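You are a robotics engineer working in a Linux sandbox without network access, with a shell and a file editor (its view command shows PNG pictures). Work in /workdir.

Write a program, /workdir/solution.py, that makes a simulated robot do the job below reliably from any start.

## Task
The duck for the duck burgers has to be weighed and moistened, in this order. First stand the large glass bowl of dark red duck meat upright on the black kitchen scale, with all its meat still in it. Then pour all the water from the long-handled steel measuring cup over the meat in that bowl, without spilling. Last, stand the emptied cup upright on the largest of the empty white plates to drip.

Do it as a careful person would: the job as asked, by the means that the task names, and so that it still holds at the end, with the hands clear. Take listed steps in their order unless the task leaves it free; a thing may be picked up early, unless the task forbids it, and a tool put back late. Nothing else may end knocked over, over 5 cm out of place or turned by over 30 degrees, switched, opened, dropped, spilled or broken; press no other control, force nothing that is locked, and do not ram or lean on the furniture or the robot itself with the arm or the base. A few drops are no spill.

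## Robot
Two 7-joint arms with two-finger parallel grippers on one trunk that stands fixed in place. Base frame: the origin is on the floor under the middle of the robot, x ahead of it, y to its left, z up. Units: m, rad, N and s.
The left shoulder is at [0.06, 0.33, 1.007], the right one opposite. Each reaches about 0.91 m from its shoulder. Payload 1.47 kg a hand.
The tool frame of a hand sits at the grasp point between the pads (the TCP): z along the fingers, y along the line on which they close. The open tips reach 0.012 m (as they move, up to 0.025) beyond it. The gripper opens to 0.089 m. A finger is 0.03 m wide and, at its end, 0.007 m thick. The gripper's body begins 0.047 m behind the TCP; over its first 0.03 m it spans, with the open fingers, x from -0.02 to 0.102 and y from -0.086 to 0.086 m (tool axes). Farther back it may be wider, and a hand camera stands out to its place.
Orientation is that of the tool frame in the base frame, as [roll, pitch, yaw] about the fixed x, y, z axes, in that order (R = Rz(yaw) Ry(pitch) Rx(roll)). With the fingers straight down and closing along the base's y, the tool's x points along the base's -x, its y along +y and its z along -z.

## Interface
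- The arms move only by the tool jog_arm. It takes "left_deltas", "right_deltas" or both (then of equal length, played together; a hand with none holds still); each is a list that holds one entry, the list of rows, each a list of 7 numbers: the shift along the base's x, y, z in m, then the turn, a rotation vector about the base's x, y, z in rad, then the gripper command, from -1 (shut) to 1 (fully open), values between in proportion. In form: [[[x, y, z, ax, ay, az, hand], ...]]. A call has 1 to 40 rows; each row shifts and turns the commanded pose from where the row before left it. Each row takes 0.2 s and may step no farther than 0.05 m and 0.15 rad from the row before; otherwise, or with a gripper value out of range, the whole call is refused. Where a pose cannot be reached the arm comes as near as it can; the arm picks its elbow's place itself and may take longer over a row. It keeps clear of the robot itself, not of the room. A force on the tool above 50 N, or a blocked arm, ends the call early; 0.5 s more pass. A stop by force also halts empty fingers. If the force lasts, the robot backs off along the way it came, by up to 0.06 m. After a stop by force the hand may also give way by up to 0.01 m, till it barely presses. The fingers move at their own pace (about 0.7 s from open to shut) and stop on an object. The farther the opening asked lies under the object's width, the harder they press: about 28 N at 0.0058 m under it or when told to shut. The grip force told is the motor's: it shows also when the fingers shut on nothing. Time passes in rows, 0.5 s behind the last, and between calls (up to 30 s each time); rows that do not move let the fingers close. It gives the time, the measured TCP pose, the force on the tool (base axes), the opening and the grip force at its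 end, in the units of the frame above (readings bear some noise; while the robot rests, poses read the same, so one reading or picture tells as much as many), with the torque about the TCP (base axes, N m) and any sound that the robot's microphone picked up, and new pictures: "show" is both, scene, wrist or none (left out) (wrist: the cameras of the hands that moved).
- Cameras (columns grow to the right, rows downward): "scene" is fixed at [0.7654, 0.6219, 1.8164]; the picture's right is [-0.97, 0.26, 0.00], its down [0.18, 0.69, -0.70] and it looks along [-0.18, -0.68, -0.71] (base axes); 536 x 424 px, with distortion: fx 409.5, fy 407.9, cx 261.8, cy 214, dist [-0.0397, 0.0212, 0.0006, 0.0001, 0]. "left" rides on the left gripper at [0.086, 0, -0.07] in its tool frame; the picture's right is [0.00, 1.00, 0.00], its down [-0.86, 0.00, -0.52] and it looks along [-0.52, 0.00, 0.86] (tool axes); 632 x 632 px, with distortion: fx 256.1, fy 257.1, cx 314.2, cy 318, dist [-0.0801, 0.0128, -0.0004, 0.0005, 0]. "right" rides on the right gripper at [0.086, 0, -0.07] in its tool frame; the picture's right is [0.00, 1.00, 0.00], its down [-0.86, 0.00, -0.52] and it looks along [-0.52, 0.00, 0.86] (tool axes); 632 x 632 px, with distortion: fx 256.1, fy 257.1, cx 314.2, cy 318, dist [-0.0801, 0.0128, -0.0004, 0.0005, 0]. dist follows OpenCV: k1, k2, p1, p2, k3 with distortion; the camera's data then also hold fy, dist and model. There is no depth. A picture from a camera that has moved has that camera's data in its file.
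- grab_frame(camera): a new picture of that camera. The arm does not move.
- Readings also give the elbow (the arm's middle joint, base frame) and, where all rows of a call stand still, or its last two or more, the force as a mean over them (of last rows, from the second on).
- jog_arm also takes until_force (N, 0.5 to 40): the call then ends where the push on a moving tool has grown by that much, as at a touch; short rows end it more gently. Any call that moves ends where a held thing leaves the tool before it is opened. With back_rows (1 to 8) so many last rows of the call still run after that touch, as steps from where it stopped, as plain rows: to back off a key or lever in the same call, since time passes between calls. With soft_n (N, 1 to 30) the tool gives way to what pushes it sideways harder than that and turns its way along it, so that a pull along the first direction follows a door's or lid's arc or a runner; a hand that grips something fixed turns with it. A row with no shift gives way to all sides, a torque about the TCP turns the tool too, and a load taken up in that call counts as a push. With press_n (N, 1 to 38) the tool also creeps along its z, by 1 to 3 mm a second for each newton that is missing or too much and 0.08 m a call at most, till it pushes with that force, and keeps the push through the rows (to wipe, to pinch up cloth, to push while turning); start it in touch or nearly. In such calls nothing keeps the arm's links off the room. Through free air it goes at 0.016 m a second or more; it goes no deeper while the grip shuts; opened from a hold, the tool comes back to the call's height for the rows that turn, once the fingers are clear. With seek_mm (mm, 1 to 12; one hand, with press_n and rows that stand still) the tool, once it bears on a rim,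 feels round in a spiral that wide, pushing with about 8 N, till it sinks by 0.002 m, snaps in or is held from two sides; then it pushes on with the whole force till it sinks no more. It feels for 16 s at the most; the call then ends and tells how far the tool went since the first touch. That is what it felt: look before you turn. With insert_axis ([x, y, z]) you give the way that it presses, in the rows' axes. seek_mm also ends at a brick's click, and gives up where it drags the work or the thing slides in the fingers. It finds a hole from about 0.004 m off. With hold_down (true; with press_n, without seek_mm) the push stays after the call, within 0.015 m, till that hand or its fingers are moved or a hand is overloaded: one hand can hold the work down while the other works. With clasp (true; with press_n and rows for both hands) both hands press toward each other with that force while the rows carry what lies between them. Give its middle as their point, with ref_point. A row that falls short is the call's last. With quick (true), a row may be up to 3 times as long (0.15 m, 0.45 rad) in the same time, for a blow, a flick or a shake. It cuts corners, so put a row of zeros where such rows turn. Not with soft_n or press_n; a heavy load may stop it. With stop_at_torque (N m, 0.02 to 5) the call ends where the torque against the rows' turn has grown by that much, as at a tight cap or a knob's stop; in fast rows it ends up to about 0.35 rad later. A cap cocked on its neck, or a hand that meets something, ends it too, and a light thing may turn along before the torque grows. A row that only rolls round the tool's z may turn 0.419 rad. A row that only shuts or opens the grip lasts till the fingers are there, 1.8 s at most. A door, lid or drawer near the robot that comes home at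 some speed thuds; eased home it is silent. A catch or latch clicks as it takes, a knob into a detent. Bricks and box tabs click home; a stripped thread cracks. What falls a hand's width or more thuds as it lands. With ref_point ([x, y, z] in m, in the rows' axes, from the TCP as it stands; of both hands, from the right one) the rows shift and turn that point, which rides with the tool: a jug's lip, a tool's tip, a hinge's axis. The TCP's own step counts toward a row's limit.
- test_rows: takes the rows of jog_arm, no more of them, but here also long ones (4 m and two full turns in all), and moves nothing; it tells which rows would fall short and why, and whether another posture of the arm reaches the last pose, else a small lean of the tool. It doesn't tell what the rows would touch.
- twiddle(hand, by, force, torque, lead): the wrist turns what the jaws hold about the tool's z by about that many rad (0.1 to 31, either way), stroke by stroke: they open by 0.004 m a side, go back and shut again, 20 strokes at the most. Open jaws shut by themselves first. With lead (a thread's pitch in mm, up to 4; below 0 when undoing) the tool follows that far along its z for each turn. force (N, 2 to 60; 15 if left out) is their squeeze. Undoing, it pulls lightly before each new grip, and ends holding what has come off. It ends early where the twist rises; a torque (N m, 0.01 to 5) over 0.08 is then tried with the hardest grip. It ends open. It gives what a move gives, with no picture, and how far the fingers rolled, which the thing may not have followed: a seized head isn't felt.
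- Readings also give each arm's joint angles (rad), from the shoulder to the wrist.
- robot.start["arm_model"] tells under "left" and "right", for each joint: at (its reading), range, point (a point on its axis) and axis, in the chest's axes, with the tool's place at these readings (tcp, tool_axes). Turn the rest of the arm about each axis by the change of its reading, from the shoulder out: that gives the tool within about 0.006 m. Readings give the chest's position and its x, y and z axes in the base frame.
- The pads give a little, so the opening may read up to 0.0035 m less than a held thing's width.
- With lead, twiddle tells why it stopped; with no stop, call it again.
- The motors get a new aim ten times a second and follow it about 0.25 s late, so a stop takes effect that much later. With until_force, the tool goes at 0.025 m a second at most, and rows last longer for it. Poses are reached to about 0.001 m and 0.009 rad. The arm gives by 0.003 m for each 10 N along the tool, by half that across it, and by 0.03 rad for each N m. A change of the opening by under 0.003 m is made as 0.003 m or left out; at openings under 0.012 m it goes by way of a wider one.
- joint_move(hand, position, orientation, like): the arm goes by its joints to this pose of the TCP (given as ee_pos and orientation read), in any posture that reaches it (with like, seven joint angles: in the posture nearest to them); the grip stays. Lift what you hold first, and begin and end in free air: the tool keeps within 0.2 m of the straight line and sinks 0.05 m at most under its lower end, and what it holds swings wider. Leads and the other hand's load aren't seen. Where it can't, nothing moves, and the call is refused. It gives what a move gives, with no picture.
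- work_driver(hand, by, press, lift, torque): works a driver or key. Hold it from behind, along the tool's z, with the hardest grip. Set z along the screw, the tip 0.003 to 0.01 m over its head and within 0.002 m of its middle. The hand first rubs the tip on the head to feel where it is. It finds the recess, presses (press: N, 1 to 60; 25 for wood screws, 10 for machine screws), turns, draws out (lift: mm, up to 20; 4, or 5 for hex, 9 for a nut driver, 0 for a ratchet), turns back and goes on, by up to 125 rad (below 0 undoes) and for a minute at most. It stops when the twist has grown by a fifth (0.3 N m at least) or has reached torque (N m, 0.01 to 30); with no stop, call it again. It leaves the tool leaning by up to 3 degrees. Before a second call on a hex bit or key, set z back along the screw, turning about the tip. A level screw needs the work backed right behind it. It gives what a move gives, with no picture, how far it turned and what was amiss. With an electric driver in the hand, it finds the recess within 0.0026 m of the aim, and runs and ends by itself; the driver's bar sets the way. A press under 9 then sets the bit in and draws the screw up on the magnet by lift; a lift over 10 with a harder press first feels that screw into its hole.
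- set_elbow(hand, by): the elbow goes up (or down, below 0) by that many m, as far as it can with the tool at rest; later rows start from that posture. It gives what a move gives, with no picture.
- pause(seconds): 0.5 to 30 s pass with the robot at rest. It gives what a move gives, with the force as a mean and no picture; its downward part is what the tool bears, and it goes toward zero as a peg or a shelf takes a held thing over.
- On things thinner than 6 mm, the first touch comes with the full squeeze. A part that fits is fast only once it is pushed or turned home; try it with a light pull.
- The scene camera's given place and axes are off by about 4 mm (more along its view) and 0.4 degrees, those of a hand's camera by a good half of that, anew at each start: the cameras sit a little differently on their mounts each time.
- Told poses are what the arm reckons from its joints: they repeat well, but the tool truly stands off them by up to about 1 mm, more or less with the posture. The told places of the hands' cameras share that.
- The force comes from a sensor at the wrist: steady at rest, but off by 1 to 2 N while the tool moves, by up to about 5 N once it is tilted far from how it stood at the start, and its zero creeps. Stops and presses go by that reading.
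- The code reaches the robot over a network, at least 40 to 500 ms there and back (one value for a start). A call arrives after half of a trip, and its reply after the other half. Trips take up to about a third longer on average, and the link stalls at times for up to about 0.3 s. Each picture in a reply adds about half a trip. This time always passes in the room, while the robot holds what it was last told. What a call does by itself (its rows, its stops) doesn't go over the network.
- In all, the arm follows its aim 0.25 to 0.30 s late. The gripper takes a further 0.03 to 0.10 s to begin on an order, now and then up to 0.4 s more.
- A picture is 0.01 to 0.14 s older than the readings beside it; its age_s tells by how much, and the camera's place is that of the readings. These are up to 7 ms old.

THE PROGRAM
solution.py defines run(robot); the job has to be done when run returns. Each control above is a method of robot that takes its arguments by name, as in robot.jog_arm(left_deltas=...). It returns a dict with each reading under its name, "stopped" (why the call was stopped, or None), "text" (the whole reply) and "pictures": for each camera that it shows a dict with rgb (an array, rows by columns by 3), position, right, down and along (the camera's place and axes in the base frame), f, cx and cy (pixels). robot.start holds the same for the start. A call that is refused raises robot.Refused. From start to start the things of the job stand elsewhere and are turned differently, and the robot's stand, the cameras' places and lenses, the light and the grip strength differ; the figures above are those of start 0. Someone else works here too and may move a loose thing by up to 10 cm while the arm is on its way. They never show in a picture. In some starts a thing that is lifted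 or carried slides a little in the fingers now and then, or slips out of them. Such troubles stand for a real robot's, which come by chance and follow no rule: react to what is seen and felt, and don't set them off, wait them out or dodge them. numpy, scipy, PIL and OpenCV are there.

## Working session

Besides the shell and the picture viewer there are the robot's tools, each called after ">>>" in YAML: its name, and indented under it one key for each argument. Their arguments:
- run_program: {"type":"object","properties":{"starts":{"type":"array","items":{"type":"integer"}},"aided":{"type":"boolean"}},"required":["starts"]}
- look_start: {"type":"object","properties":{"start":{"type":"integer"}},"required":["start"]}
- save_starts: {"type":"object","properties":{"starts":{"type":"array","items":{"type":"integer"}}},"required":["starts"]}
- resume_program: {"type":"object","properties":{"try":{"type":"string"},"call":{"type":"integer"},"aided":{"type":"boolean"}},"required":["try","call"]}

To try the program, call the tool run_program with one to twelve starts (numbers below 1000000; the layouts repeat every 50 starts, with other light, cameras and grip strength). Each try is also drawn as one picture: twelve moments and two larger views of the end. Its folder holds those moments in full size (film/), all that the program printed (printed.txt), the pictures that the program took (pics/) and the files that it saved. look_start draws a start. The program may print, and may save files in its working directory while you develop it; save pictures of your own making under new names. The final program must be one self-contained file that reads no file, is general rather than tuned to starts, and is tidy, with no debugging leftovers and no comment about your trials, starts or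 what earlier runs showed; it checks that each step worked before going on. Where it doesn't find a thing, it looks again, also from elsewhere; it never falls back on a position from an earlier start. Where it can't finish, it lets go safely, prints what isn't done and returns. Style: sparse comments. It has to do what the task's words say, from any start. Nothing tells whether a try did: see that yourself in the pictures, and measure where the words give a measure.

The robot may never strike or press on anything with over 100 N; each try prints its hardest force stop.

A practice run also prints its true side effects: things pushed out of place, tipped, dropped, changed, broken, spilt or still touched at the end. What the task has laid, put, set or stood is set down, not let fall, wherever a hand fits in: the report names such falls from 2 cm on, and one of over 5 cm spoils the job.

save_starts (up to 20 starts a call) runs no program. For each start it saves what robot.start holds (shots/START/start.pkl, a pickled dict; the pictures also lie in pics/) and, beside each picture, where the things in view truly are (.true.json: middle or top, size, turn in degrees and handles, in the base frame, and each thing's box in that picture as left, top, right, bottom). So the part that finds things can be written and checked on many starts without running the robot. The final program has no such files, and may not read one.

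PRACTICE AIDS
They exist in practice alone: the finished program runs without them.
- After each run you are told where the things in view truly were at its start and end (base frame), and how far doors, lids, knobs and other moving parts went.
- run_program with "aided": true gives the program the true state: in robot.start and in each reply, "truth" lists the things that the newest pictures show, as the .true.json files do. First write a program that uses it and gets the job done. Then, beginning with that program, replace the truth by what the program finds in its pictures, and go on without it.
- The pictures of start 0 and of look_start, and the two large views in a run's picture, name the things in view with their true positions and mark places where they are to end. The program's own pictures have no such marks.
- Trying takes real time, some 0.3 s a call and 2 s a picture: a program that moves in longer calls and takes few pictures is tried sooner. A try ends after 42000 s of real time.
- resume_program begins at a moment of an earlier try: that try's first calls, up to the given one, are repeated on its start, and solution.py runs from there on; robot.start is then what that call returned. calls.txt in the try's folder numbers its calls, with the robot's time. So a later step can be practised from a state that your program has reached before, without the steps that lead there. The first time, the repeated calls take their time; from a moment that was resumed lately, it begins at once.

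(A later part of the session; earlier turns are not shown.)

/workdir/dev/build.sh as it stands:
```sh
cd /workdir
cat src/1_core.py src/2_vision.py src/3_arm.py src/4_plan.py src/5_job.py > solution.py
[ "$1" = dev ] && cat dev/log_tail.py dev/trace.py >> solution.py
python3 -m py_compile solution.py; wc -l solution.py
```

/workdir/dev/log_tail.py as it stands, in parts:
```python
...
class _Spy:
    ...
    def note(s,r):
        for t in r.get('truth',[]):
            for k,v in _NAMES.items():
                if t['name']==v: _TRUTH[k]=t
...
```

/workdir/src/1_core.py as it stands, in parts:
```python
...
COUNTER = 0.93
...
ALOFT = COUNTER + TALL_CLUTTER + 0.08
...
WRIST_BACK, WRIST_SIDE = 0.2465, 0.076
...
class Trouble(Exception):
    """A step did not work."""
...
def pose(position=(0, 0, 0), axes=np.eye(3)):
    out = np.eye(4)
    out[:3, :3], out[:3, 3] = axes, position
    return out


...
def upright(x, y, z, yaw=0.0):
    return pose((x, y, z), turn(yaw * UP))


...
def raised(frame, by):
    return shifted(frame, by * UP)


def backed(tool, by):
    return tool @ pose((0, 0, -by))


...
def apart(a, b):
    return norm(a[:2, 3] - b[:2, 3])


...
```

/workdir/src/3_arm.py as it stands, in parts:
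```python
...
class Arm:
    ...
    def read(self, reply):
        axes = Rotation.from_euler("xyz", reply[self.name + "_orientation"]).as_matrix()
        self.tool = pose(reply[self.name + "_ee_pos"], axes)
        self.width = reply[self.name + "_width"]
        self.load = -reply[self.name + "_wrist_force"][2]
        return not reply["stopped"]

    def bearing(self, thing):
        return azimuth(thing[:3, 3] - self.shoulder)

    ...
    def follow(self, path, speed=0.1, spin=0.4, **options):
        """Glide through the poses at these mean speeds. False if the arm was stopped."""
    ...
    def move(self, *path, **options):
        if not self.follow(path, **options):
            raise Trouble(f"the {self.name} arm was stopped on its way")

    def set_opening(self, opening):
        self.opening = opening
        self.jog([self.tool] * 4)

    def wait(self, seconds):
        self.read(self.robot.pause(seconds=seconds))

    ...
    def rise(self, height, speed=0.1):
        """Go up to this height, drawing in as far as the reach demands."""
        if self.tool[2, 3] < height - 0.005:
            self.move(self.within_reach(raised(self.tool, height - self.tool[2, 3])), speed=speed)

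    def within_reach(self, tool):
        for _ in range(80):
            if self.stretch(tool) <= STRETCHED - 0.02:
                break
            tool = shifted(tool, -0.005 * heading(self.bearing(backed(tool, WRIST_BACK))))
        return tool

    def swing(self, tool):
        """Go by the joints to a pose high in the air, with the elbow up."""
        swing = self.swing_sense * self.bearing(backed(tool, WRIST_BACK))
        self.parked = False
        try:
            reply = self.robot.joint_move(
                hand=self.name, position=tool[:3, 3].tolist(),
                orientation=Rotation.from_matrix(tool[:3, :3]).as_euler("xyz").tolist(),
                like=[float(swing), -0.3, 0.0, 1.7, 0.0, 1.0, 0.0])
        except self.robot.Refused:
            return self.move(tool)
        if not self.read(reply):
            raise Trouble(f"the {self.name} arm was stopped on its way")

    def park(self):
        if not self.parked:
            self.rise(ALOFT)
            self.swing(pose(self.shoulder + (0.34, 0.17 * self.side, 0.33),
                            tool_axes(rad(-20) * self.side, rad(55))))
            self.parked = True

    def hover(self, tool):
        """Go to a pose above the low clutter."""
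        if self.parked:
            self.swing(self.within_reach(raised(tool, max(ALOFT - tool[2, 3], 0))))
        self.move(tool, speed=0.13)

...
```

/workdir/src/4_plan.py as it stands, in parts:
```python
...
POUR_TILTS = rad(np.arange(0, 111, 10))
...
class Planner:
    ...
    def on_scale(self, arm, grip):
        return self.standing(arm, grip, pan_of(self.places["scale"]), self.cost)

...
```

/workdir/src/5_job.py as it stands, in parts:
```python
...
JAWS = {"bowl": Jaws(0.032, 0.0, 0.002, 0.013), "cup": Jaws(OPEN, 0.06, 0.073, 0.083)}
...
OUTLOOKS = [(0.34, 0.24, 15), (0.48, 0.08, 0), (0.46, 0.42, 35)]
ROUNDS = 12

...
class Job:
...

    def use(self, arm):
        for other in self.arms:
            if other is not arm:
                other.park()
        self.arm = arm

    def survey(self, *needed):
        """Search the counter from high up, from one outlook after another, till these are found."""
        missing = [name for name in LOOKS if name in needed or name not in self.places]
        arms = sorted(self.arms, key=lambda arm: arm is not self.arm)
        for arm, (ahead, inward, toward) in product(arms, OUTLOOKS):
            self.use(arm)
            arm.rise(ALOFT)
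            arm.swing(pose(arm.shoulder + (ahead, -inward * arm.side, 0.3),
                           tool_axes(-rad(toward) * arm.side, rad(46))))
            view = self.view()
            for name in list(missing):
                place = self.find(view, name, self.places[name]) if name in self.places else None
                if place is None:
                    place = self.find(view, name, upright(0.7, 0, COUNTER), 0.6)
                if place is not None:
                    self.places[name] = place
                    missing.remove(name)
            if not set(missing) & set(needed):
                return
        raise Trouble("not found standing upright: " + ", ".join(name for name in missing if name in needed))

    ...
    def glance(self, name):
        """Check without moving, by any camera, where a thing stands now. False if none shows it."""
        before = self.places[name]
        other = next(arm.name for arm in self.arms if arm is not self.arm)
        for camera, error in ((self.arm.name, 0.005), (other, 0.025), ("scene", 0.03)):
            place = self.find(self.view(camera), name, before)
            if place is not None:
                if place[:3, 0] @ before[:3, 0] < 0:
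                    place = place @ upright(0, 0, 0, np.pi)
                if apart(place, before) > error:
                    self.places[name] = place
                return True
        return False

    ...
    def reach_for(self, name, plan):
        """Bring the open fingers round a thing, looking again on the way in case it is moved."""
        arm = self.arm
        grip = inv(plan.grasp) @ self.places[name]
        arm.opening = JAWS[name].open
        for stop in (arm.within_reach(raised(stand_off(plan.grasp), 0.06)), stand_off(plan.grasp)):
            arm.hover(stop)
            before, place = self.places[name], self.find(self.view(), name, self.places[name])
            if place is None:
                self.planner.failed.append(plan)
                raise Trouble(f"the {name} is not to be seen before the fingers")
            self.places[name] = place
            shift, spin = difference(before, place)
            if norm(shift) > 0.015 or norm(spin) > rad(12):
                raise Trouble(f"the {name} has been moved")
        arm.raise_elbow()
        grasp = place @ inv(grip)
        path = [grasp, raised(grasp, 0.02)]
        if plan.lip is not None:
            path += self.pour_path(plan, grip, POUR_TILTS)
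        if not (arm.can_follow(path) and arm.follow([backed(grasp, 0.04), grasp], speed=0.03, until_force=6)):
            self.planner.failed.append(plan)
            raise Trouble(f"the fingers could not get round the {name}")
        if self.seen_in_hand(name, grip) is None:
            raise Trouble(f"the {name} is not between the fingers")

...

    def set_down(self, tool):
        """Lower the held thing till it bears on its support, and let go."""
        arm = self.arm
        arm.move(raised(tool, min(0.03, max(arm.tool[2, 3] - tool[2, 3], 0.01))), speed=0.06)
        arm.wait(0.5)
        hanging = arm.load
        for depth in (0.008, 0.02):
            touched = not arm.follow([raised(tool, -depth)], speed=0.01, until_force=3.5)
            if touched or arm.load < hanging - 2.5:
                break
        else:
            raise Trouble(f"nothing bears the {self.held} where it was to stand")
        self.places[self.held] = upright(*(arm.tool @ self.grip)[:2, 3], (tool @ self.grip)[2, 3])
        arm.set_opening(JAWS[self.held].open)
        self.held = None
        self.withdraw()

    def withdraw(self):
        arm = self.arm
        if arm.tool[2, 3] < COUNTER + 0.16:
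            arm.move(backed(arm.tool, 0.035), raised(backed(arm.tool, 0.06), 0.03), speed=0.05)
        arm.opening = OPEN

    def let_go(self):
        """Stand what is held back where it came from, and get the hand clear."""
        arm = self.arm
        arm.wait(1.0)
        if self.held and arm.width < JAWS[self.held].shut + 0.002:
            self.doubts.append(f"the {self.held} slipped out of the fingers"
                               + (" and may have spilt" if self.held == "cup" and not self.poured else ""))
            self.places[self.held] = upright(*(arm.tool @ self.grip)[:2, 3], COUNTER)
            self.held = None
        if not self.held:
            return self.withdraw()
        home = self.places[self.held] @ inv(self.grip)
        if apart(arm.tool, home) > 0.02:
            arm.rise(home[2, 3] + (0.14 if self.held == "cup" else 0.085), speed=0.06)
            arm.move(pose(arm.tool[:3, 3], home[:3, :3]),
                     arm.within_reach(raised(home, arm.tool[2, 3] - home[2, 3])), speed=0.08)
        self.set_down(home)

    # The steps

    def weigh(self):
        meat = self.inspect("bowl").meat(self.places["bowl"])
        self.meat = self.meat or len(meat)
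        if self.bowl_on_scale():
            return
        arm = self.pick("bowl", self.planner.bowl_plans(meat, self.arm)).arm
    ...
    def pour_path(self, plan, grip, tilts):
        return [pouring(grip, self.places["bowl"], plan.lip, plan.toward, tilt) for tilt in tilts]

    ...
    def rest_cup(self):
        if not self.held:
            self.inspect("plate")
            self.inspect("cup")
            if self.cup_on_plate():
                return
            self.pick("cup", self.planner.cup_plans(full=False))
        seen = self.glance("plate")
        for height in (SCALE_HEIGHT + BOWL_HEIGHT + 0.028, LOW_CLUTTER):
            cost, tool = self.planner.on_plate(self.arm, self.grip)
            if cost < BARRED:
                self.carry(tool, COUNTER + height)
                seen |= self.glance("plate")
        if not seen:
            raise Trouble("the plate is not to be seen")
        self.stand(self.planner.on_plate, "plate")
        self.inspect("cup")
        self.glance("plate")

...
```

```bash
cd /workdir && grep -h -B1 " joint " runs/012_start2[05]/printed.txt | cut -c1-110; for d in runs/009_* runs/010_* runs/008_*; do echo $d; grep -B1 " joint " $d/printed.txt | grep "q\[" | head -4 | cut -c1-90; done 2>/dev/null | head -130
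```

```text
  2.7 joint l p[0.399 0.5 1.337] q[-0.2 -0.6 -0.4 1.9 0.5 1.3 -0.9] e1.27 w0.0887 g0.1 f[-1.7 -1.9 -2.2] |bowl
  7.3 joint r p[0.4 -0.09 1.306] q[1.2 -0.6 -0.2 1.9 -0.6 1.2 0.7] e1.28 w0.0887 g0.1 f[1.6 0.4 -0.3]
--
  75.7 jog_a r p[0.564 -0.059 1.23] q[0.7 -0.2 -0.2 2.0 -0.1 0.5 0.0] e1.30 w0.0887 g0.1 f[1.5 0.5 0.1]
  77.9 joint r p[0.398 -0.501 1.338] q[-0.2 -0.6 -0.4 1.8 0.5 1.3 -1.0] e1.27 w0.0887 g0.1 f[2.2 0.0 0.7]
  80.2 joint l p[0.614 -0.001 1.229] q[0.5 0.1 0.1 1.5 -0.1 0.8 0.1] e1.29 w0.0887 g0.0 f[-1.6 -1.1 -1.4]
--
  175.1 jog_a l p[0.75 0.024 1.23] q[-0.2 0.6 1.0 1.1 -0.8 0.8 0.3] e1.23 w0.0887 g0.0 f[-1.8 -1.2 -1.8]
  177.6 joint l p[0.4 0.09 1.306] q[0.4 -0.6 0.2 1.9 -0.2 1.0 0.4] e1.28 w0.0887 g0.0 f[-1.5 -2.1 -1.6]
--
  3.6 joint l p[0.4 0.5 1.337] q[-1.8 -0.6 0.4 1.8 1.2 1.9 -1.4] e1.28 w0.0888 g0.1 f[0.0 0.4 0.7] |bowl[0.77 
  4.9 jog_a r p[0.354 -0.602 1.23] q[-0.7 -0.1 -0.1 1.4 -0.0 1.9 2.4] e1.30 w0.0888 g0.0 f[0.1 0.1 -0.1]
  7.9 joint r p[0.4 -0.09 1.307] q[0.4 -0.6 0.2 1.9 -0.2 1.0 0.4] e1.28 w0.0888 g0.1 f[-0.3 0.0 0.0]
--
  65.8 jog_a r p[0.388 -0.115 1.231] q[0.5 -0.8 0.1 2.4 0.1 0.8 -0.1] e1.24 w0.0888 g0.0 f[-0.6 -0.2 -0.1]
  68.4 joint r p[0.4 -0.5 1.336] q[-0.2 -0.6 -0.4 1.8 0.5 1.3 -1.0] e1.27 w0.0888 g0.1 f[-0.5 -0.2 0.0]
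  72.2 joint l p[0.447 -0.035 1.23] q[0.8 -0.3 -0.1 1.9 0.2 0.8 -0.4] e1.30 w0.0888 g0.1 f[-0.2 1.8 0.7]
--
  181.0 jog_a l p[0.551 0.062 1.229] q[-0.0 -0.3 0.5 2.0 0.3 0.6 -0.2] e1.30 w0.0888 g0.1 f[0.1 1.0 0.4]
  182.6 joint l p[0.4 0.09 1.307] q[0.4 -0.6 0.2 1.9 -0.2 1.0 0.4] e1.28 w0.0888 g0.1 f[0.1 0.2 0.6]
--
  188.8 jog_a l p[0.393 0.258 1.23] q[0.4 -1.0 -0.1 2.4 -0.2 0.9 0.2] e1.20 w0.0888 g0.0 f[0.4 -0.2 0.5]
  190.3 joint l p[0.4 0.09 1.307] q[0.4 -0.6 0.2 1.9 -0.2 1.0 0.4] e1.27 w0.0888 g0.0 f[0.3 0.1 0.9]
runs/009_start10
  6.6 joint l p[0.4 0.5 1.337] q[-1.9 0.1 1.1 1.1 -2.4 -1.6 2.1] e1.29 w0.0888 g0.1 f[-0.4
  8.2 jog_a r p[0.327 -0.628 1.23] q[-0.7 -0.1 -0.1 1.4 -0.0 1.9 2.3] e1.30 w0.0888 g0.1 f
  11.7 joint r p[0.46 -0.09 1.307] q[0.4 -0.5 0.2 1.9 -0.2 0.9 0.4] e1.29 w0.0888 g0.2 f[-
  154.4 jog_a r p[0.738 -0.132 1.23] q[0.2 0.2 0.1 1.4 -0.0 0.6 0.0] e1.28 w0.0884 g0.1 f[
runs/009_start11
  7.9 joint l p[0.4 0.5 1.337] q[-1.9 0.2 1.2 1.0 -2.5 -1.6 2.2] e1.29 w0.0888 g0.1 f[-0.2
  11.1 joint r p[0.46 -0.09 1.307] q[0.4 -0.5 0.2 1.9 -0.2 0.9 0.4] e1.29 w0.0888 g0.1 f[0
  62.6 jog_a r p[0.6 -0.059 1.23] q[0.6 -0.1 -0.1 1.8 -0.0 0.6 0.0] e1.30 w0.0888 g0.1 f[-
  65.5 joint r p[0.401 -0.5 1.337] q[-0.2 -0.6 -0.4 1.8 0.5 1.3 -1.0] e1.27 w0.0888 g0.1 f
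runs/009_start12
  1.4 jog_a l p[0.364 0.143 1.23] q[0.8 -0.3 -0.2 1.5 -0.1 1.9 -2.5] e1.30 w0.0888 g0.1 f[
  4.3 joint l p[0.4 0.5 1.337] q[-0.2 -0.6 -0.4 1.8 0.5 1.3 -1.0] e1.27 w0.0888 g0.0 f[0.0
  5.7 jog_a r p[0.348 -0.608 1.23] q[-0.6 -0.1 -0.2 1.4 -0.0 1.9 2.4] e1.30 w0.0888 g0.0 f
  9.0 joint r p[0.46 -0.09 1.307] q[0.4 -0.5 0.2 1.9 -0.2 0.9 0.4] e1.29 w0.0888 g0.2 f[0.
runs/009_start5
  3.8 joint l p[0.4 0.5 1.336] q[-1.8 -0.6 0.4 1.8 1.2 1.9 -1.4] e1.28 w0.0887 g0.1 f[1.0 
  5.0 jog_a r p[0.369 -0.584 1.23] q[-0.6 -0.1 -0.1 1.4 -0.0 1.9 2.5] e1.30 w0.0887 g0.0 f
  8.1 joint r p[0.46 -0.09 1.308] q[0.4 -0.5 0.2 1.9 -0.2 0.9 0.4] e1.29 w0.0887 g0.0 f[0.
  119.8 jog_a r p[0.622 0.056 1.23] q[0.2 0.2 0.4 1.5 -0.1 0.6 0.1] e1.29 w0.0887 g0.1 f[0
runs/009_start6
  1.3 jog_a l p[0.377 0.107 1.229] q[0.9 -0.2 -0.2 1.4 -0.0 1.9 -2.5] e1.30 w0.0888 g0.1 f
  4.0 joint l p[0.4 0.5 1.338] q[-0.2 -0.6 -0.4 1.8 0.5 1.3 -1.0] e1.27 w0.0888 g0.1 f[3.2
  7.0 joint r p[0.46 -0.09 1.307] q[0.4 -0.5 0.2 1.9 -0.2 0.9 0.4] e1.29 w0.0888 g0.2 f[-0
  52.9 jog_a r p[0.471 -0.049 1.23] q[0.5 -0.5 0.1 2.2 0.1 0.6 -0.1] e1.29 w0.0888 g0.1 f[
runs/009_start7
  3.7 joint l p[0.4 0.5 1.337] q[-1.8 -0.6 0.4 1.8 1.2 1.9 -1.4] e1.28 w0.0888 g0.0 f[0.3 
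  6.7 joint r p[0.46 -0.09 1.307] q[0.4 -0.5 0.2 1.9 -0.2 0.9 0.4] e1.29 w0.0888 g0.1 f[-0
  112.8 jog_a r p[0.763 -0.082 1.23] q[1.0 0.6 -1.0 1.1 0.8 0.8 -0.3] e1.23 w0.0888 g0.1 f
  115.1 joint r p[0.46 -0.09 1.306] q[0.4 -0.5 0.2 1.9 -0.2 0.9 0.4] e1.29 w0.0888 g0.0 f[
runs/009_start8
  4.4 joint l p[0.4 0.5 1.337] q[-2.3 -0.8 0.5 1.7 1.5 2.2 -1.4] e1.25 w0.0887 g0.0 f[-1.2
  5.6 jog_a r p[0.356 -0.599 1.23] q[-0.7 -0.1 -0.0 1.4 -0.0 1.9 2.4] e1.30 w0.0887 g0.0 f
  8.6 joint r p[0.46 -0.09 1.307] q[0.4 -0.5 0.2 1.9 -0.2 0.9 0.4] e1.29 w0.0887 g0.1 f[-0
  72.5 jog_a r p[0.505 -0.017 1.231] q[0.8 -0.3 -0.1 2.0 -0.1 0.6 0.1] e1.30 w0.0887 g0.0 
runs/009_start9
  2.6 joint l p[0.4 0.5 1.337] q[-0.2 -0.6 -0.4 1.9 0.5 1.3 -1.0] e1.27 w0.0888 g0.1 f[2.2
  5.8 joint r p[0.46 -0.09 1.307] q[0.4 -0.5 0.2 1.9 -0.2 0.9 0.4] e1.29 w0.0888 g0.0 f[0.
  125.5 jog_a r p[0.748 -0.07 1.23] q[0.3 0.4 0.1 1.2 -0.0 0.7 0.0] e1.26 w0.0888 g0.1 f[0
  127.6 joint r p[0.46 -0.09 1.307] q[0.4 -0.5 0.2 1.9 -0.2 0.9 0.4] e1.29 w0.0888 g0.0 f[
runs/010_start13
  7.4 joint l p[0.4 0.5 1.337] q[-2.0 0.2 1.2 1.1 -2.4 -1.5 2.2] e1.29 w0.0887 g0.0 f[0.5 
  10.4 joint r p[0.46 -0.089 1.307] q[0.4 -0.5 0.2 1.9 -0.2 0.9 0.4] e1.29 w0.0887 g0.1 f[
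  134.2 jog_a r p[0.732 -0.048 1.23] q[1.1 0.5 -0.9 1.2 0.6 0.8 -0.3] e1.25 w0.0887 g0.1 f
  136.4 joint r p[0.46 -0.09 1.307] q[0.4 -0.5 0.2 1.9 -0.2 0.9 0.4] e1.29 w0.0887 g0.0 f[
runs/010_start14
  1.2 jog_a l p[0.366 0.14 1.229] q[1.3 -0.3 -0.5 1.5 -0.2 1.9 -2.4] e1.30 w0.0889 g0.0 f[
  3.7 joint l p[0.4 0.501 1.337] q[-0.2 -0.6 -0.4 1.8 0.5 1.3 -1.0] e1.27 w0.0889 g0.1 f[-
  6.7 joint r p[0.46 -0.09 1.307] q[0.4 -0.5 0.2 1.9 -0.2 0.9 0.4] e1.29 w0.0889 g0.0 f[-0
  53.3 jog_a r p[0.581 -0.043 1.23] q[0.6 -0.2 -0.1 1.9 -0.0 0.5 0.0] e1.30 w0.0886 g0.0 f
runs/010_start15
  1.2 jog_a l p[0.361 0.152 1.23] q[0.8 -0.3 -0.2 1.6 -0.1 1.9 -2.5] e1.30 w0.0888 g0.1 f[
  3.8 joint l p[0.4 0.5 1.337] q[-0.2 -0.6 -0.4 1.8 0.5 1.3 -1.0] e1.27 w0.0888 g0.0 f[-0.
  6.8 joint r p[0.46 -0.09 1.308] q[0.3 -0.5 0.2 1.9 -0.2 0.9 0.4] e1.29 w0.0888 g0.1 f[0.
  132.9 jog_a r p[0.756 -0.047 1.229] q[0.5 0.4 -0.2 1.1 0.1 0.7 -0.1] e1.25 w0.0888 g0.0 
runs/010_start16
  3.1 joint l p[0.4 0.501 1.336] q[-0.7 -0.5 -0.2 1.8 0.8 1.4 -1.1] e1.29 w0.0888 g0.0 f[0
  4.5 jog_a r p[0.371 -0.582 1.23] q[-0.6 -0.1 -0.1 1.4 -0.0 1.9 2.5] e1.30 w0.0888 g0.1 f
  7.8 joint r p[0.46 -0.09 1.307] q[0.4 -0.5 0.2 1.9 -0.2 0.9 0.4] e1.29 w0.0888 g0.0 f[0.
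  126.9 jog_a r p[0.7 0.01 1.229] q[0.8 0.3 -0.3 1.3 0.2 0.7 -0.1] e1.27 w0.0888 g0.0 f[0.
runs/010_start18
  2.6 joint l p[0.399 0.501 1.337] q[-0.2 -0.6 -0.4 1.9 0.5 1.3 -0.9] e1.27 w0.0888 g0.1 f
  5.5 joint r p[0.46 -0.089 1.307] q[0.4 -0.5 0.2 1.9 -0.2 0.9 0.4] e1.29 w0.0888 g0.0 f[-
  51.4 jog_a r p[0.474 -0.124 1.23] q[0.4 -0.6 0.1 2.2 0.1 0.6 -0.1] e1.28 w0.0883 g0.0 f[
  54.0 joint r p[0.401 -0.499 1.336] q[-0.2 -0.6 -0.4 1.9 0.5 1.3 -1.0] e1.27 w0.0883 g0.2
runs/010_start19
  6.8 joint l p[0.4 0.501 1.337] q[-2.0 0.2 1.2 1.0 -2.5 -1.5 2.2] e1.29 w0.0887 g0.1 f[-0
  9.8 joint r p[0.46 -0.09 1.307] q[0.4 -0.5 0.2 1.9 -0.2 0.9 0.4] e1.29 w0.0887 g0.1 f[-1
  133.8 jog_a r p[0.763 -0.028 1.231] q[0.5 0.5 -0.1 1.0 0.1 0.8 -0.0] e1.24 w0.0884 g0.1 
  135.9 joint r p[0.46 -0.09 1.306] q[0.4 -0.5 0.2 1.9 -0.2 0.9 0.4] e1.29 w0.0884 g0.2 f[
runs/010_start7
  3.6 joint l p[0.4 0.5 1.336] q[-1.8 -0.6 0.4 1.8 1.3 1.9 -1.4] e1.28 w0.0888 g0.0 f[0.2 
  6.6 joint r p[0.46 -0.09 1.307] q[0.4 -0.5 0.2 1.9 -0.2 0.9 0.4] e1.29 w0.0888 g0.0 f[-0
  117.7 jog_a r p[0.763 -0.082 1.23] q[1.0 0.7 -1.1 1.1 0.9 0.9 -0.4] e1.23 w0.0888 g0.0 f
  120.1 joint r p[0.459 -0.09 1.307] q[0.4 -0.5 0.2 1.9 -0.2 0.9 0.4] e1.29 w0.0888 g0.1 f
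runs/010_start8
  4.4 joint l p[0.4 0.5 1.337] q[-2.3 -0.8 0.5 1.8 1.5 2.2 -1.4] e1.25 w0.0887 g0.0 f[-1.2
  5.6 jog_a r p[0.356 -0.599 1.23] q[-0.7 -0.1 -0.0 1.4 -0.0 1.9 2.4] e1.30 w0.0887 g0.0 f
  8.6 joint r p[0.46 -0.09 1.308] q[0.4 -0.5 0.2 1.9 -0.2 0.9 0.4] e1.29 w0.0887 g0.1 f[-0
  115.9 jog_a r p[0.747 0.009 1.23] q[0.6 0.5 -0.3 1.0 0.2 0.8 -0.1] e1.23 w0.0887 g0.1 f[
runs/008_start1
  4.1 joint l p[0.4 0.501 1.337] q[-1.8 -0.6 0.4 1.8 1.2 1.9 -1.4] e1.28 w0.0888 g0.0 f[0.
  7.5 joint r p[0.46 -0.089 1.307] q[0.4 -0.5 0.2 1.9 -0.2 0.9 0.4] e1.29 w0.0888 g0.1 f[0
  66.0 jog_a r p[0.327 -0.027 1.23] q[0.4 -0.8 0.3 2.3 0.4 0.8 -0.3] e1.24 w0.0888 g0.1 f[
  68.7 joint r p[0.401 -0.498 1.337] q[-0.2 -0.6 -0.4 1.9 0.5 1.3 -1.0] e1.27 w0.0888 g0.1
runs/008_start2
  2.6 joint l p[0.4 0.501 1.337] q[-0.2 -0.6 -0.4 1.9 0.5 1.3 -1.0] e1.27 w0.0887 g0.1 f[-
  5.7 joint r p[0.46 -0.09 1.307] q[0.4 -0.5 0.2 1.9 -0.2 0.9 0.4] e1.29 w0.0887 g0.0 f[-0
  120.3 jog_a r p[0.361 -0.065 1.23] q[0.6 -0.8 0.1 2.4 0.1 0.7 -0.1] e1.25 w0.0887 g0.0 f
  121.6 joint r p[0.461 -0.09 1.307] q[0.4 -0.5 0.2 1.9 -0.2 0.9 0.4] e1.29 w0.0887 g0.1 f
runs/008_start4
  3.0 joint l p[0.4 0.501 1.338] q[-0.7 -0.5 -0.2 1.8 0.8 1.4 -1.1] e1.29 w0.0889 g0.1 f[2
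  6.2 joint r p[0.46 -0.09 1.307] q[0.4 -0.5 0.2 1.9 -0.2 0.9 0.4] e1.29 w0.0889 g0.1 f[0.
  53.7 jog_a r p[0.352 0.065 1.231] q[0.7 -0.5 0.2 2.2 0.2 0.6 -0.2] e1.29 w0.0889 g0.2 f[
  55.5 joint r p[0.399 -0.501 1.337] q[-0.2 -0.6 -0.4 1.8 0.5 1.3 -1.0] e1.27 w0.0889 g0.0
runs/008_start8
  4.4 joint l p[0.4 0.5 1.337] q[-2.3 -0.8 0.5 1.7 1.5 2.2 -1.4] e1.25 w0.0887 g0.0 f[-1.2
  5.6 jog_a r p[0.356 -0.599 1.23] q[-0.7 -0.1 -0.0 1.4 -0.0 1.9 2.4] e1.30 w0.0887 g0.0 f
  8.6 joint r p[0.46 -0.09 1.307] q[0.4 -0.5 0.2 1.9 -0.2 0.9 0.4] e1.29 w0.0887 g0.1 f[-0
```

```bash
cd /workdir && cut -c1-200 runs/012_start25/printed.txt | grep -v "^ *$" | sed -n 52,200p
```

```text
  61.5 jog_a r p[0.387 -0.115 1.108] q[0.5 -0.9 0.1 2.7 0.2 0.4 -0.1] e1.23 w0.0888 g0.0 f[-0.5 0.0 0.0]
  pic 12 right g/advance/pour/inspect
  see cup 1.05 [0.466, -0.062, 0.928] yaw92 err[0, 5]
  pic 13 right g/advance/pour/glance
  see plate 0.96 [0.632, 0.019, 0.93] yaw0 err[1, 3]
plan left c2.6 az-56 lean43 z0.968 lip-103 to22
  65.8 jog_a r p[0.388 -0.115 1.231] q[0.5 -0.8 0.1 2.4 0.1 0.8 -0.1] e1.24 w0.0888 g0.0 f[-0.6 -0.2 -0.1]
  68.4 joint r p[0.4 -0.5 1.336] q[-0.2 -0.6 -0.4 1.8 0.5 1.3 -1.0] e1.27 w0.0888 g0.1 f[-0.5 -0.2 0.0]
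  72.2 joint l p[0.447 -0.035 1.23] q[0.8 -0.3 -0.1 1.9 0.2 0.8 -0.4] e1.30 w0.0888 g0.1 f[-0.2 1.8 0.7]
  74.2 jog_a l p[0.447 -0.033 1.089] q[0.9 -0.3 -0.1 2.3 0.4 0.4 -0.5] e1.30 w0.0888 g0.1 f[-0.4 1.7 0.5]
  pic 14 left advance/pour/pick/reach_for
  see cup 1.03 [0.466, -0.069, 0.928] yaw93 err[0, -2]
  76.5 jog_a l p[0.447 -0.033 1.03] q[0.9 -0.2 -0.2 2.4 0.5 0.2 -0.7] e1.30 w0.0888 g0.0 f[-0.4 1.7 0.6]
  pic 15 left advance/pour/pick/reach_for
  see cup 1.05 [0.466, -0.069, 0.93] yaw93 err[0, -2]
  78.2 set_e l p[0.447 -0.033 1.03] q[0.9 -0.2 -0.2 2.4 0.5 0.2 -0.7] e1.30 w0.0888 g0.1 f[-0.4 1.8 0.5]
  test every row is in reach
  82.5 jog_a l p[0.466 -0.07 0.967] q[1.0 0.0 -0.2 2.3 0.9 0.1 -1.0] e1.30 w0.0888 g0.0 f[-0.1 1.5 0.6]
  pic 16 left advance/pour/pick/reach_for
  inhand cup 1mm 0deg
  84.4 jog_a l p[0.466 -0.07 0.968] q[1.0 0.0 -0.2 2.3 0.9 0.1 -0.9] e1.30 w0.0788 g27.8 f[0.4 2.2 1.8] |cup[0.462 -0.025 0.956] t0 in[-37, -22, -18]
  86.1 jog_a l p[0.466 -0.07 0.988] q[1.0 -0.0 -0.2 2.3 0.7 0.1 -0.8] e1.30 w0.0788 g28.0 f[-0.2 1.8 -1.2] |cup[0.462 -0.025 0.976] t0 in[-37, -23, -18]
  pic 17 left pour/pick/g/check_grip
  inhand cup 2mm 0deg
  pic 18 left g/advance/pour/glance
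  see bowl 0.00 [0.311, 0.11, 0.938] yaw0 err[-162, -159] MISS
  pic 19 right g/advance/pour/glance
  see bowl 0.74 [0.485, 0.291, 0.938] yaw0 err[12, 22]
  90.3 jog_a l p[0.466 -0.07 1.103] q[0.9 -0.2 -0.2 2.2 0.3 0.4 -0.4] e1.30 w0.06 g0.0 f[-0.2 1.8 0.1] |cup[0.455 -0.047 0.956] t5 STOP stopped in row 11 (left hand): the held thing left the tool; the
RETRY advance the left arm was stopped on its way
  91.9 pause l p[0.466 -0.07 1.103] q[0.9 -0.2 -0.2 2.2 0.3 0.4 -0.4] e1.30 w0.06 g0.0 f[0.0 2.0 0.3] |cup[0.472 -0.05 0.956] t0
  93.6 jog_a l p[0.398 -0.003 1.109] q[0.7 -0.5 0.1 2.6 0.1 0.3 -0.1] e1.28 w0.0888 g0.2 f[-0.2 1.4 0.7]
  pic 20 left g/advance/pour/inspect
  see cup 0.89 [0.452, -0.09, 0.923] yaw57 err[3, -3]
  pic 21 left g/advance/pour/glance
  see plate 0.92 [0.633, 0.012, 0.931] yaw0 err[2, -4]
plan left c3.0 az-91 lean43 z0.968 lip-103 to22
  98.6 jog_a l p[0.453 -0.056 1.09] q[1.5 -0.1 -0.9 2.0 0.7 0.9 -1.3] e1.30 w0.0888 g0.1 f[-0.7 3.0 -0.1]
  pic 22 left advance/pour/pick/reach_for
  see cup 1.01 [0.448, -0.089, 0.929] yaw57 err[-1, -2]
  100.9 jog_a l p[0.453 -0.056 1.029] q[1.5 -0.0 -0.9 2.1 0.9 0.8 -1.5] e1.30 w0.0888 g0.0 f[-0.7 2.7 -0.1]
  pic 23 left advance/pour/pick/reach_for
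  see cup 1.03 [0.448, -0.089, 0.929] yaw57 err[-1, -2]
  102.7 set_e l p[0.453 -0.056 1.03] q[1.5 -0.0 -0.9 2.1 0.9 0.8 -1.5] e1.30 w0.0888 g0.1 f[-0.7 2.7 -0.1]
  test every row is in reach
  107.0 jog_a l p[0.448 -0.089 0.968] q[1.5 0.2 -0.9 2.1 1.1 0.8 -1.7] e1.29 w0.0888 g0.1 f[-0.6 2.9 -0.2]
  pic 24 left advance/pour/pick/reach_for
  inhand cup 1mm 0deg
  108.9 jog_a l p[0.448 -0.089 0.968] q[1.5 0.2 -0.9 2.1 1.1 0.8 -1.7] e1.29 w0.0784 g27.9 f[-0.3 3.1 0.5] |cup[0.47 -0.05 0.956] t0 in[-37, -21, -18]
  110.5 jog_a l p[0.448 -0.09 0.988] q[1.5 0.1 -0.9 2.1 1.1 0.8 -1.6] e1.29 w0.0784 g28.3 f[-0.5 2.7 -1.8] |cup[0.47 -0.051 0.976] t0 in[-37, -21, -18]
  pic 25 left pour/pick/g/check_grip
  inhand cup 2mm 0deg
  pic 26 left g/advance/pour/glance
  see bowl 0.00 [0.312, 0.111, 0.938] yaw0 err[-161, -158] MISS
  pic 27 right g/advance/pour/glance
  see bowl 0.30 [0.485, 0.294, 0.938] yaw0 err[12, 25] MISS
  pic 28 scene g/advance/pour/glance
  see bowl 0.79 [0.471, 0.263, 0.958] yaw0 err[-2, -6]
  115.0 jog_a l p[0.448 -0.089 1.103] q[1.5 -0.0 -0.9 1.9 0.7 0.9 -1.3] e1.30 w0.0784 g27.8 f[-0.5 2.7 -1.7] |cup[0.47 -0.051 1.091] t0 in[-36, -21, -17]
  120.8 jog_a l p[0.457 0.235 1.103] q[0.1 -0.7 0.3 2.5 -0.4 0.8 1.0] e1.27 w0.0776 g28.2 f[0.3 -1.5 -0.9] |cup[0.412 0.238 1.09] t1 in[-39, -20, -18]
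  pic 29 left pour/carry/g/check_grip
  inhand cup 4mm 3deg
  124.3 jog_a l p[0.472 0.231 1.092] q[0.0 -0.5 0.3 2.3 -0.2 0.9 1.3] e1.28 w0.0776 g27.5 f[0.4 -1.2 -1.0] |cup[0.429 0.213 1.085] t19 in[-39, -19, -18]
  pic 30 left pour/tilt/g/check_grip
  inhand cup 3mm 0deg
  pic 31 left g/advance/pour/glance
  see bowl 0.93 [0.477, 0.27, 0.948] yaw0 err[4, 1]
  133.1 jog_a l p[0.499 0.248 1.083] q[-0.2 -0.5 0.5 2.3 -0.1 0.8 2.2] e1.29 w0.0776 g28.3 f[0.3 -1.2 -0.9] |cup[0.488 0.204 1.085] t47 in[-39, -19, -16]
  pic 32 left pour/tilt/g/check_grip
  inhand cup 4mm 3deg
  139.3 jog_a l p[0.492 0.266 1.078] q[-0.5 -0.8 0.7 2.7 0.0 0.3 2.7] e1.24 w0.0776 g28.2 f[0.3 -1.6 -0.1] |cup[0.498 0.222 1.089] t78 in[-39, -19, -16]
  pic 33 left pour/tilt/g/check_grip
  inhand cup 6mm 2deg
  144.4 jog_a l p[0.473 0.272 1.111] q[-0.7 -1.2 1.1 2.8 0.7 -0.0 2.7] e1.14 w0.0772 g28.1 f[0.2 -1.9 -0.1] |cup[0.475 0.23 1.128] t104 in[-37, -20, -17]
  pic 34 left pour/tilt/g/check_grip
  inhand cup 6mm 4deg
  147.5 pause l p[0.473 0.272 1.111] q[-0.7 -1.2 1.1 2.8 0.7 -0.0 2.7] e1.14 w0.0772 g27.8 f[0.1 -2.0 -0.1]
  151.3 jog_a l p[0.5 0.248 1.083] q[-0.6 -0.7 0.8 2.3 0.3 0.8 1.9] e1.26 w0.0772 g27.7 f[0.3 -1.3 -0.3] |cup[0.487 0.204 1.084] t45 in[-38, -20, -16]
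  pic 35 left pour/tilt/g/check_grip
  inhand cup 5mm 2deg
  156.4 jog_a l p[0.458 0.237 1.104] q[-0.2 -0.8 0.5 2.5 -0.1 0.7 0.7] e1.25 w0.0772 g27.9 f[0.4 -1.4 -0.2] |cup[0.414 0.24 1.09] t6 in[-38, -19, -17]
  pic 36 left pour/tilt/g/check_grip
  inhand cup 1mm 4deg
  pic 37 left g/advance/rest_cup/glance
  see plate 0.98 [0.634, 0.017, 0.931] yaw0 err[3, 1]
  161.7 jog_a l p[0.634 0.017 1.089] q[-0.1 0.1 0.6 1.9 -0.2 0.4 0.1] e1.29 w0.0772 g28.3 f[0.0 0.8 -0.2] |cup[0.61 0.053 1.073] t11 in[-39, -20, -14]
  pic 38 left rest_cup/carry/g/check_grip
  inhand cup 5mm 4deg
  pic 39 left g/advance/rest_cup/glance
  see plate 0.37 [0.635, 0.013, 0.931] yaw0 err[4, -3] MISS
  pic 40 right g/advance/rest_cup/glance
  see plate 0.99 [0.632, 0.014, 0.935] yaw0 err[1, -2]
  164.8 jog_a l p[0.634 0.018 1.028] q[-0.0 0.2 0.5 2.0 -0.3 0.2 0.2] e1.28 w0.0772 g27.7 f[0.0 0.7 -0.2] |cup[0.61 0.054 1.011] t11 in[-39, -20, -14]
  pic 41 left rest_cup/carry/g/check_grip
  inhand cup 5mm 4deg
  pic 42 left g/advance/rest_cup/glance
  see plate 0.75 [0.635, 0.013, 0.93] yaw0 err[4, -3]
  166.9 jog_a l p[0.634 0.018 1.004] q[-0.0 0.2 0.5 2.0 -0.4 0.2 0.3] e1.28 w0.0772 g27.9 f[-0.2 0.9 -0.1] |cup[0.61 0.054 0.988] t11 in[-39, -20, -14]
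  168.0 pause l p[0.634 0.018 1.005] q[-0.0 0.2 0.5 2.0 -0.4 0.2 0.3] e1.28 w0.0772 g28.2 f[-0.2 1.0 0.0]
  171.7 jog_a l p[0.634 0.017 0.979] q[0.1 0.3 0.4 2.0 -0.5 0.1 0.4] e1.28 w0.0772 g28.2 f[0.2 0.4 0.7] |cup[0.61 0.053 0.962] t11 in[-40, -20, -14] STOP stopped in row 15 (left hand): the force on th
  173.5 jog_a l p[0.634 0.017 0.979] q[0.1 0.3 0.4 2.0 -0.5 0.1 0.4] e1.28 w0.0888 g0.1 f[0.1 0.7 0.7] |cup[0.616 0.052 0.962] t0
  176.1 jog_a l p[0.598 0.037 1.053] q[-0.1 0.0 0.6 2.1 -0.1 0.3 0.0] e1.30 w0.0888 g0.0 f[0.1 0.6 0.7]
  177.8 jog_a l p[0.551 0.063 1.116] q[0.0 -0.3 0.5 2.3 0.4 0.2 -0.3] e1.30 w0.0888 g0.1 f[0.1 0.9 0.5]
  pic 43 left g/advance/rest_cup/inspect
  see cup 0.91 [0.644, 0.014, 0.931] yaw125 err[4, -3]
  pic 44 left g/advance/rest_cup/glance
  see plate 0.93 [0.634, 0.013, 0.932] yaw0 err[3, -3]
  181.0 jog_a l p[0.551 0.062 1.229] q[-0.0 -0.3 0.5 2.0 0.3 0.6 -0.2] e1.30 w0.0888 g0.1 f[0.1 1.0 0.4]
  182.6 joint l p[0.4 0.09 1.307] q[0.4 -0.6 0.2 1.9 -0.2 1.0 0.4] e1.28 w0.0888 g0.1 f[0.1 0.2 0.6]
  pic 45 left g/advance/survey
  see bowl 0.67 [0.485, 0.24, 0.958] yaw0 err[12, -29]
  see cup 0.91 [0.649, 0.014, 0.926] yaw126 err[8, -2]
  186.2 jog_a l p[0.393 0.259 1.127] q[0.4 -1.1 -0.1 2.8 -0.3 0.6 0.2] e1.18 w0.0888 g0.0 f[0.3 0.0 0.7]
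  pic 46 left g/advance/weigh/inspect
  see bowl 0.91 [0.477, 0.267, 0.949] yaw0 err[4, -2]
  meat 952
  188.8 jog_a l p[0.393 0.258 1.23] q[0.4 -1.0 -0.1 2.4 -0.2 0.9 0.2] e1.20 w0.0888 g0.0 f[0.4 -0.2 0.5]
  190.3 joint l p[0.4 0.09 1.307] q[0.4 -0.6 0.2 1.9 -0.2 1.0 0.4] e1.27 w0.0888 g0.0 f[0.3 0.1 0.9]
  pic 47 left g/advance/survey
  see bowl 0.66 [0.485, 0.241, 0.958] yaw0 err[12, -28]
  see cup 0.91 [0.649, 0.015, 0.926] yaw126 err[8, -2]
Note: the cup slipped out of the fingers and may have spilt.
The bowl is on the scale, the water is poured and the cup is on the plate.
```

```bash
cd /workdir && python3 - <<'E'
import re
def sub(f,a,b):
    s=open(f).read();assert s.count(a)==1,(f,a,s.count(a));open(f,'w').write(s.replace(a,b))
A='src/3_arm.py';J='src/5_job.py'
sub(A,'''        self.width = reply[self.name + "_width"]
''','''        self.joints = reply[self.name + "_joint angles"]
        self.width = reply[self.name + "_width"]
''')
s=open(A).read()
i=s.index('    def swing(self');j=s.index('    def park(self')
s=s[:i]+'''    def easy_posture(self, tool):
        """Rough joint angles with the elbow up and the shoulder facing the wrist."""
        return [float(self.swing_sense * self.bearing(backed(tool, WRIST_BACK))), -0.3, 0, 1.7, 0, 1.0, 0]

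    def contorted(self):
        return abs(self.joints[0] - self.easy_posture(self.tool)[0]) > 0.8

    def swing(self, tool):
        """Go up and then by the joints to this pose, or high above it, ending in an easy posture."""
        self.rise(ALOFT)
        self.parked = False
        tool = self.within_reach(raised(tool, max(ALOFT - tool[2, 3], 0)))
        for _ in range(2):
            try:
                reply = self.robot.joint_move(
                    hand=self.name, position=tool[:3, 3].tolist(), like=self.easy_posture(tool),
                    orientation=Rotation.from_matrix(tool[:3, :3]).as_euler("xyz").tolist())
            except self.robot.Refused:
                return self.move(tool)
            if not self.read(reply):
                raise Trouble(f"the {self.name} arm was stopped on its way")
            if not self.contorted():
                return

'''+s[j:]
open(A,'w').write(s)
sub(A,'''            self.rise(ALOFT)
            self.swing(pose(''','''            self.swing(pose(''')
sub(A,'''        if self.parked:
            self.swing(self.within_reach(raised(tool, max(ALOFT - tool[2, 3], 0))))
''','''        if self.parked or self.contorted():
            self.swing(tool)
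''')
sub(J,'''            arm.rise(ALOFT)
            arm.swing(pose(arm.sh''','''            arm.swing(pose(arm.sh''')
sub(J,'''                    self.places[name] = place
                    missing.remove(name)
''','''                    self.note(name, place, FAR_ERROR)
                    missing.remove(name)
''')
sub(J,'''    def use(self, arm):''','''    def note(self, name, place, error):
        """Keep a thing's known place unless a sighting differs by more than it may be off."""
        if name not in self.places or apart(place, self.places[name]) > error:
            self.places[name] = place

    def use(self, arm):''')
sub(J,'''(other, 0.025), ("scene", 0.03)):''','''(other, FAR_ERROR), ("scene", FAR_ERROR)):''')
sub(J,'''                if apart(place, before) > error:
                    self.places[name] = place
''','''                self.note(name, place, error)
''')
sub(J,'ROUNDS = 12','FAR_ERROR = 0.035\nROUNDS = 12')
s=open(J).read()
i=s.index('    def set_down(self');j=s.index('    def withdraw(self')
s=s[:i]+'''    def set_down(self, tool):
        """Lower the held thing till it bears on its support, and let go. An early touch is tried again."""
        arm = self.arm
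        arm.move(raised(tool, np.clip(arm.tool[2, 3] - tool[2, 3], 0.01, 0.03)), speed=0.06)
        arm.wait(0.5)
        hanging = arm.load
        for depth, early in ((0.008, 0.008), (0.02, 0.04)):
            touched = not arm.follow([raised(tool, -depth)], speed=0.01, until_force=TOUCH)
            if arm.load < hanging - 2.5 or touched and arm.tool[2, 3] < tool[2, 3] + early:
                return self.release((tool @ self.grip)[2, 3])
        raise Trouble(f"nothing bears the {self.held} where it was to stand")

    def release(self, level):
        self.places[self.held] = upright(*(self.arm.tool @ self.grip)[:2, 3], level)
        self.arm.set_opening(JAWS[self.held].open)
        self.held = None
        self.withdraw()

'''+s[j:]
open(J,'w').write(s)
sub(J,'FAR_ERROR = 0.035\n','FAR_ERROR = 0.035\nTOUCH = 3.5\n')
sub(J,'''        if apart(arm.tool, home) > 0.02:
            arm.rise(home[2, 3] + (0.14 if self.held == "cup" else 0.085), speed=0.06)
            arm.move(pose(arm.tool[:3, 3], home[:3, :3]),
                     arm.within_reach(raised(home, arm.tool[2, 3] - home[2, 3])), speed=0.08)
        self.set_down(home)
''','''        try:
            if apart(arm.tool, home) > 0.02:
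                arm.rise(home[2, 3] + (0.14 if self.held == "cup" else 0.085), speed=0.06)
                arm.move(pose(arm.tool[:3, 3], home[:3, :3]),
                         arm.within_reach(raised(home, arm.tool[2, 3] - home[2, 3])), speed=0.08)
            self.set_down(home)
        except Trouble:
            if not self.held:
                raise
            lowest = pose((*arm.tool[:2, 3], home[2, 3] - 0.02), arm.tool[:3, :3])
            arm.follow([lowest], speed=0.015, until_force=TOUCH)
            self.release(COUNTER)
''')
sub(J,'''"""Stand what is held back where it came from, and get the hand clear."""''','''"""Stand what is held back where it came from, or else below the hand, and get clear."""''')
sub(J,'''        seen = self.glance("plate")
        for height''','''        if self.arm.contorted():
            self.arm.swing(self.arm.tool)
        seen = self.glance("plate")
        for height''')
sub(J,'''        if plan.lip is not None:
            path += self.pour_path(plan, grip, POUR_TILTS)
''','''        if name == "bowl":
            path.append(self.planner.on_scale(arm, grip)[1])
        elif plan.lip is not None:
            path += self.pour_path(plan, grip, POUR_TILTS)
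''')
E
sh dev/build.sh dev; cat dev/summ.py
```

```text
1062 solution.py
import sys,re,numpy as np
for d in sys.argv[1:]:
    print('==',d);last={};pos={}
    for l in open(d+'/printed.txt'):
        if re.match(r'(RETRY|MOVED|TROUBLE|weight|plan|Not|NOTE)',l) or ('STOP' in l and 'as was ask' not in l): print('   ',re.sub(r' q\[.*?\] e[0-9.]+','',l.strip())[:170])
        for m in re.finditer(r'\|(\w+)\[([^\]]*)\] t(\S+)(?: in\[([^\]]*)\])?',l):
            n=m.group(1);p=np.array(m.group(2).split(),float)
            if m.group(4):
                v=np.array(m.group(4).split(','),float)
                if np.linalg.norm(v)<110:
                    if n not in last or np.linalg.norm(v-last[n])>4.5: print('     ',l.split()[0],n,'in',v,'t',m.group(3),'z',p[-1],re.search(r' w\S+',l).group(0));last[n]=v
                    pos[n]=p;continue
            if n in pos and np.linalg.norm(p-pos[n])>0.006: print('      SHIFT',l.split()[0],n,pos[n],p,m.group(3))
            pos[n]=p
```

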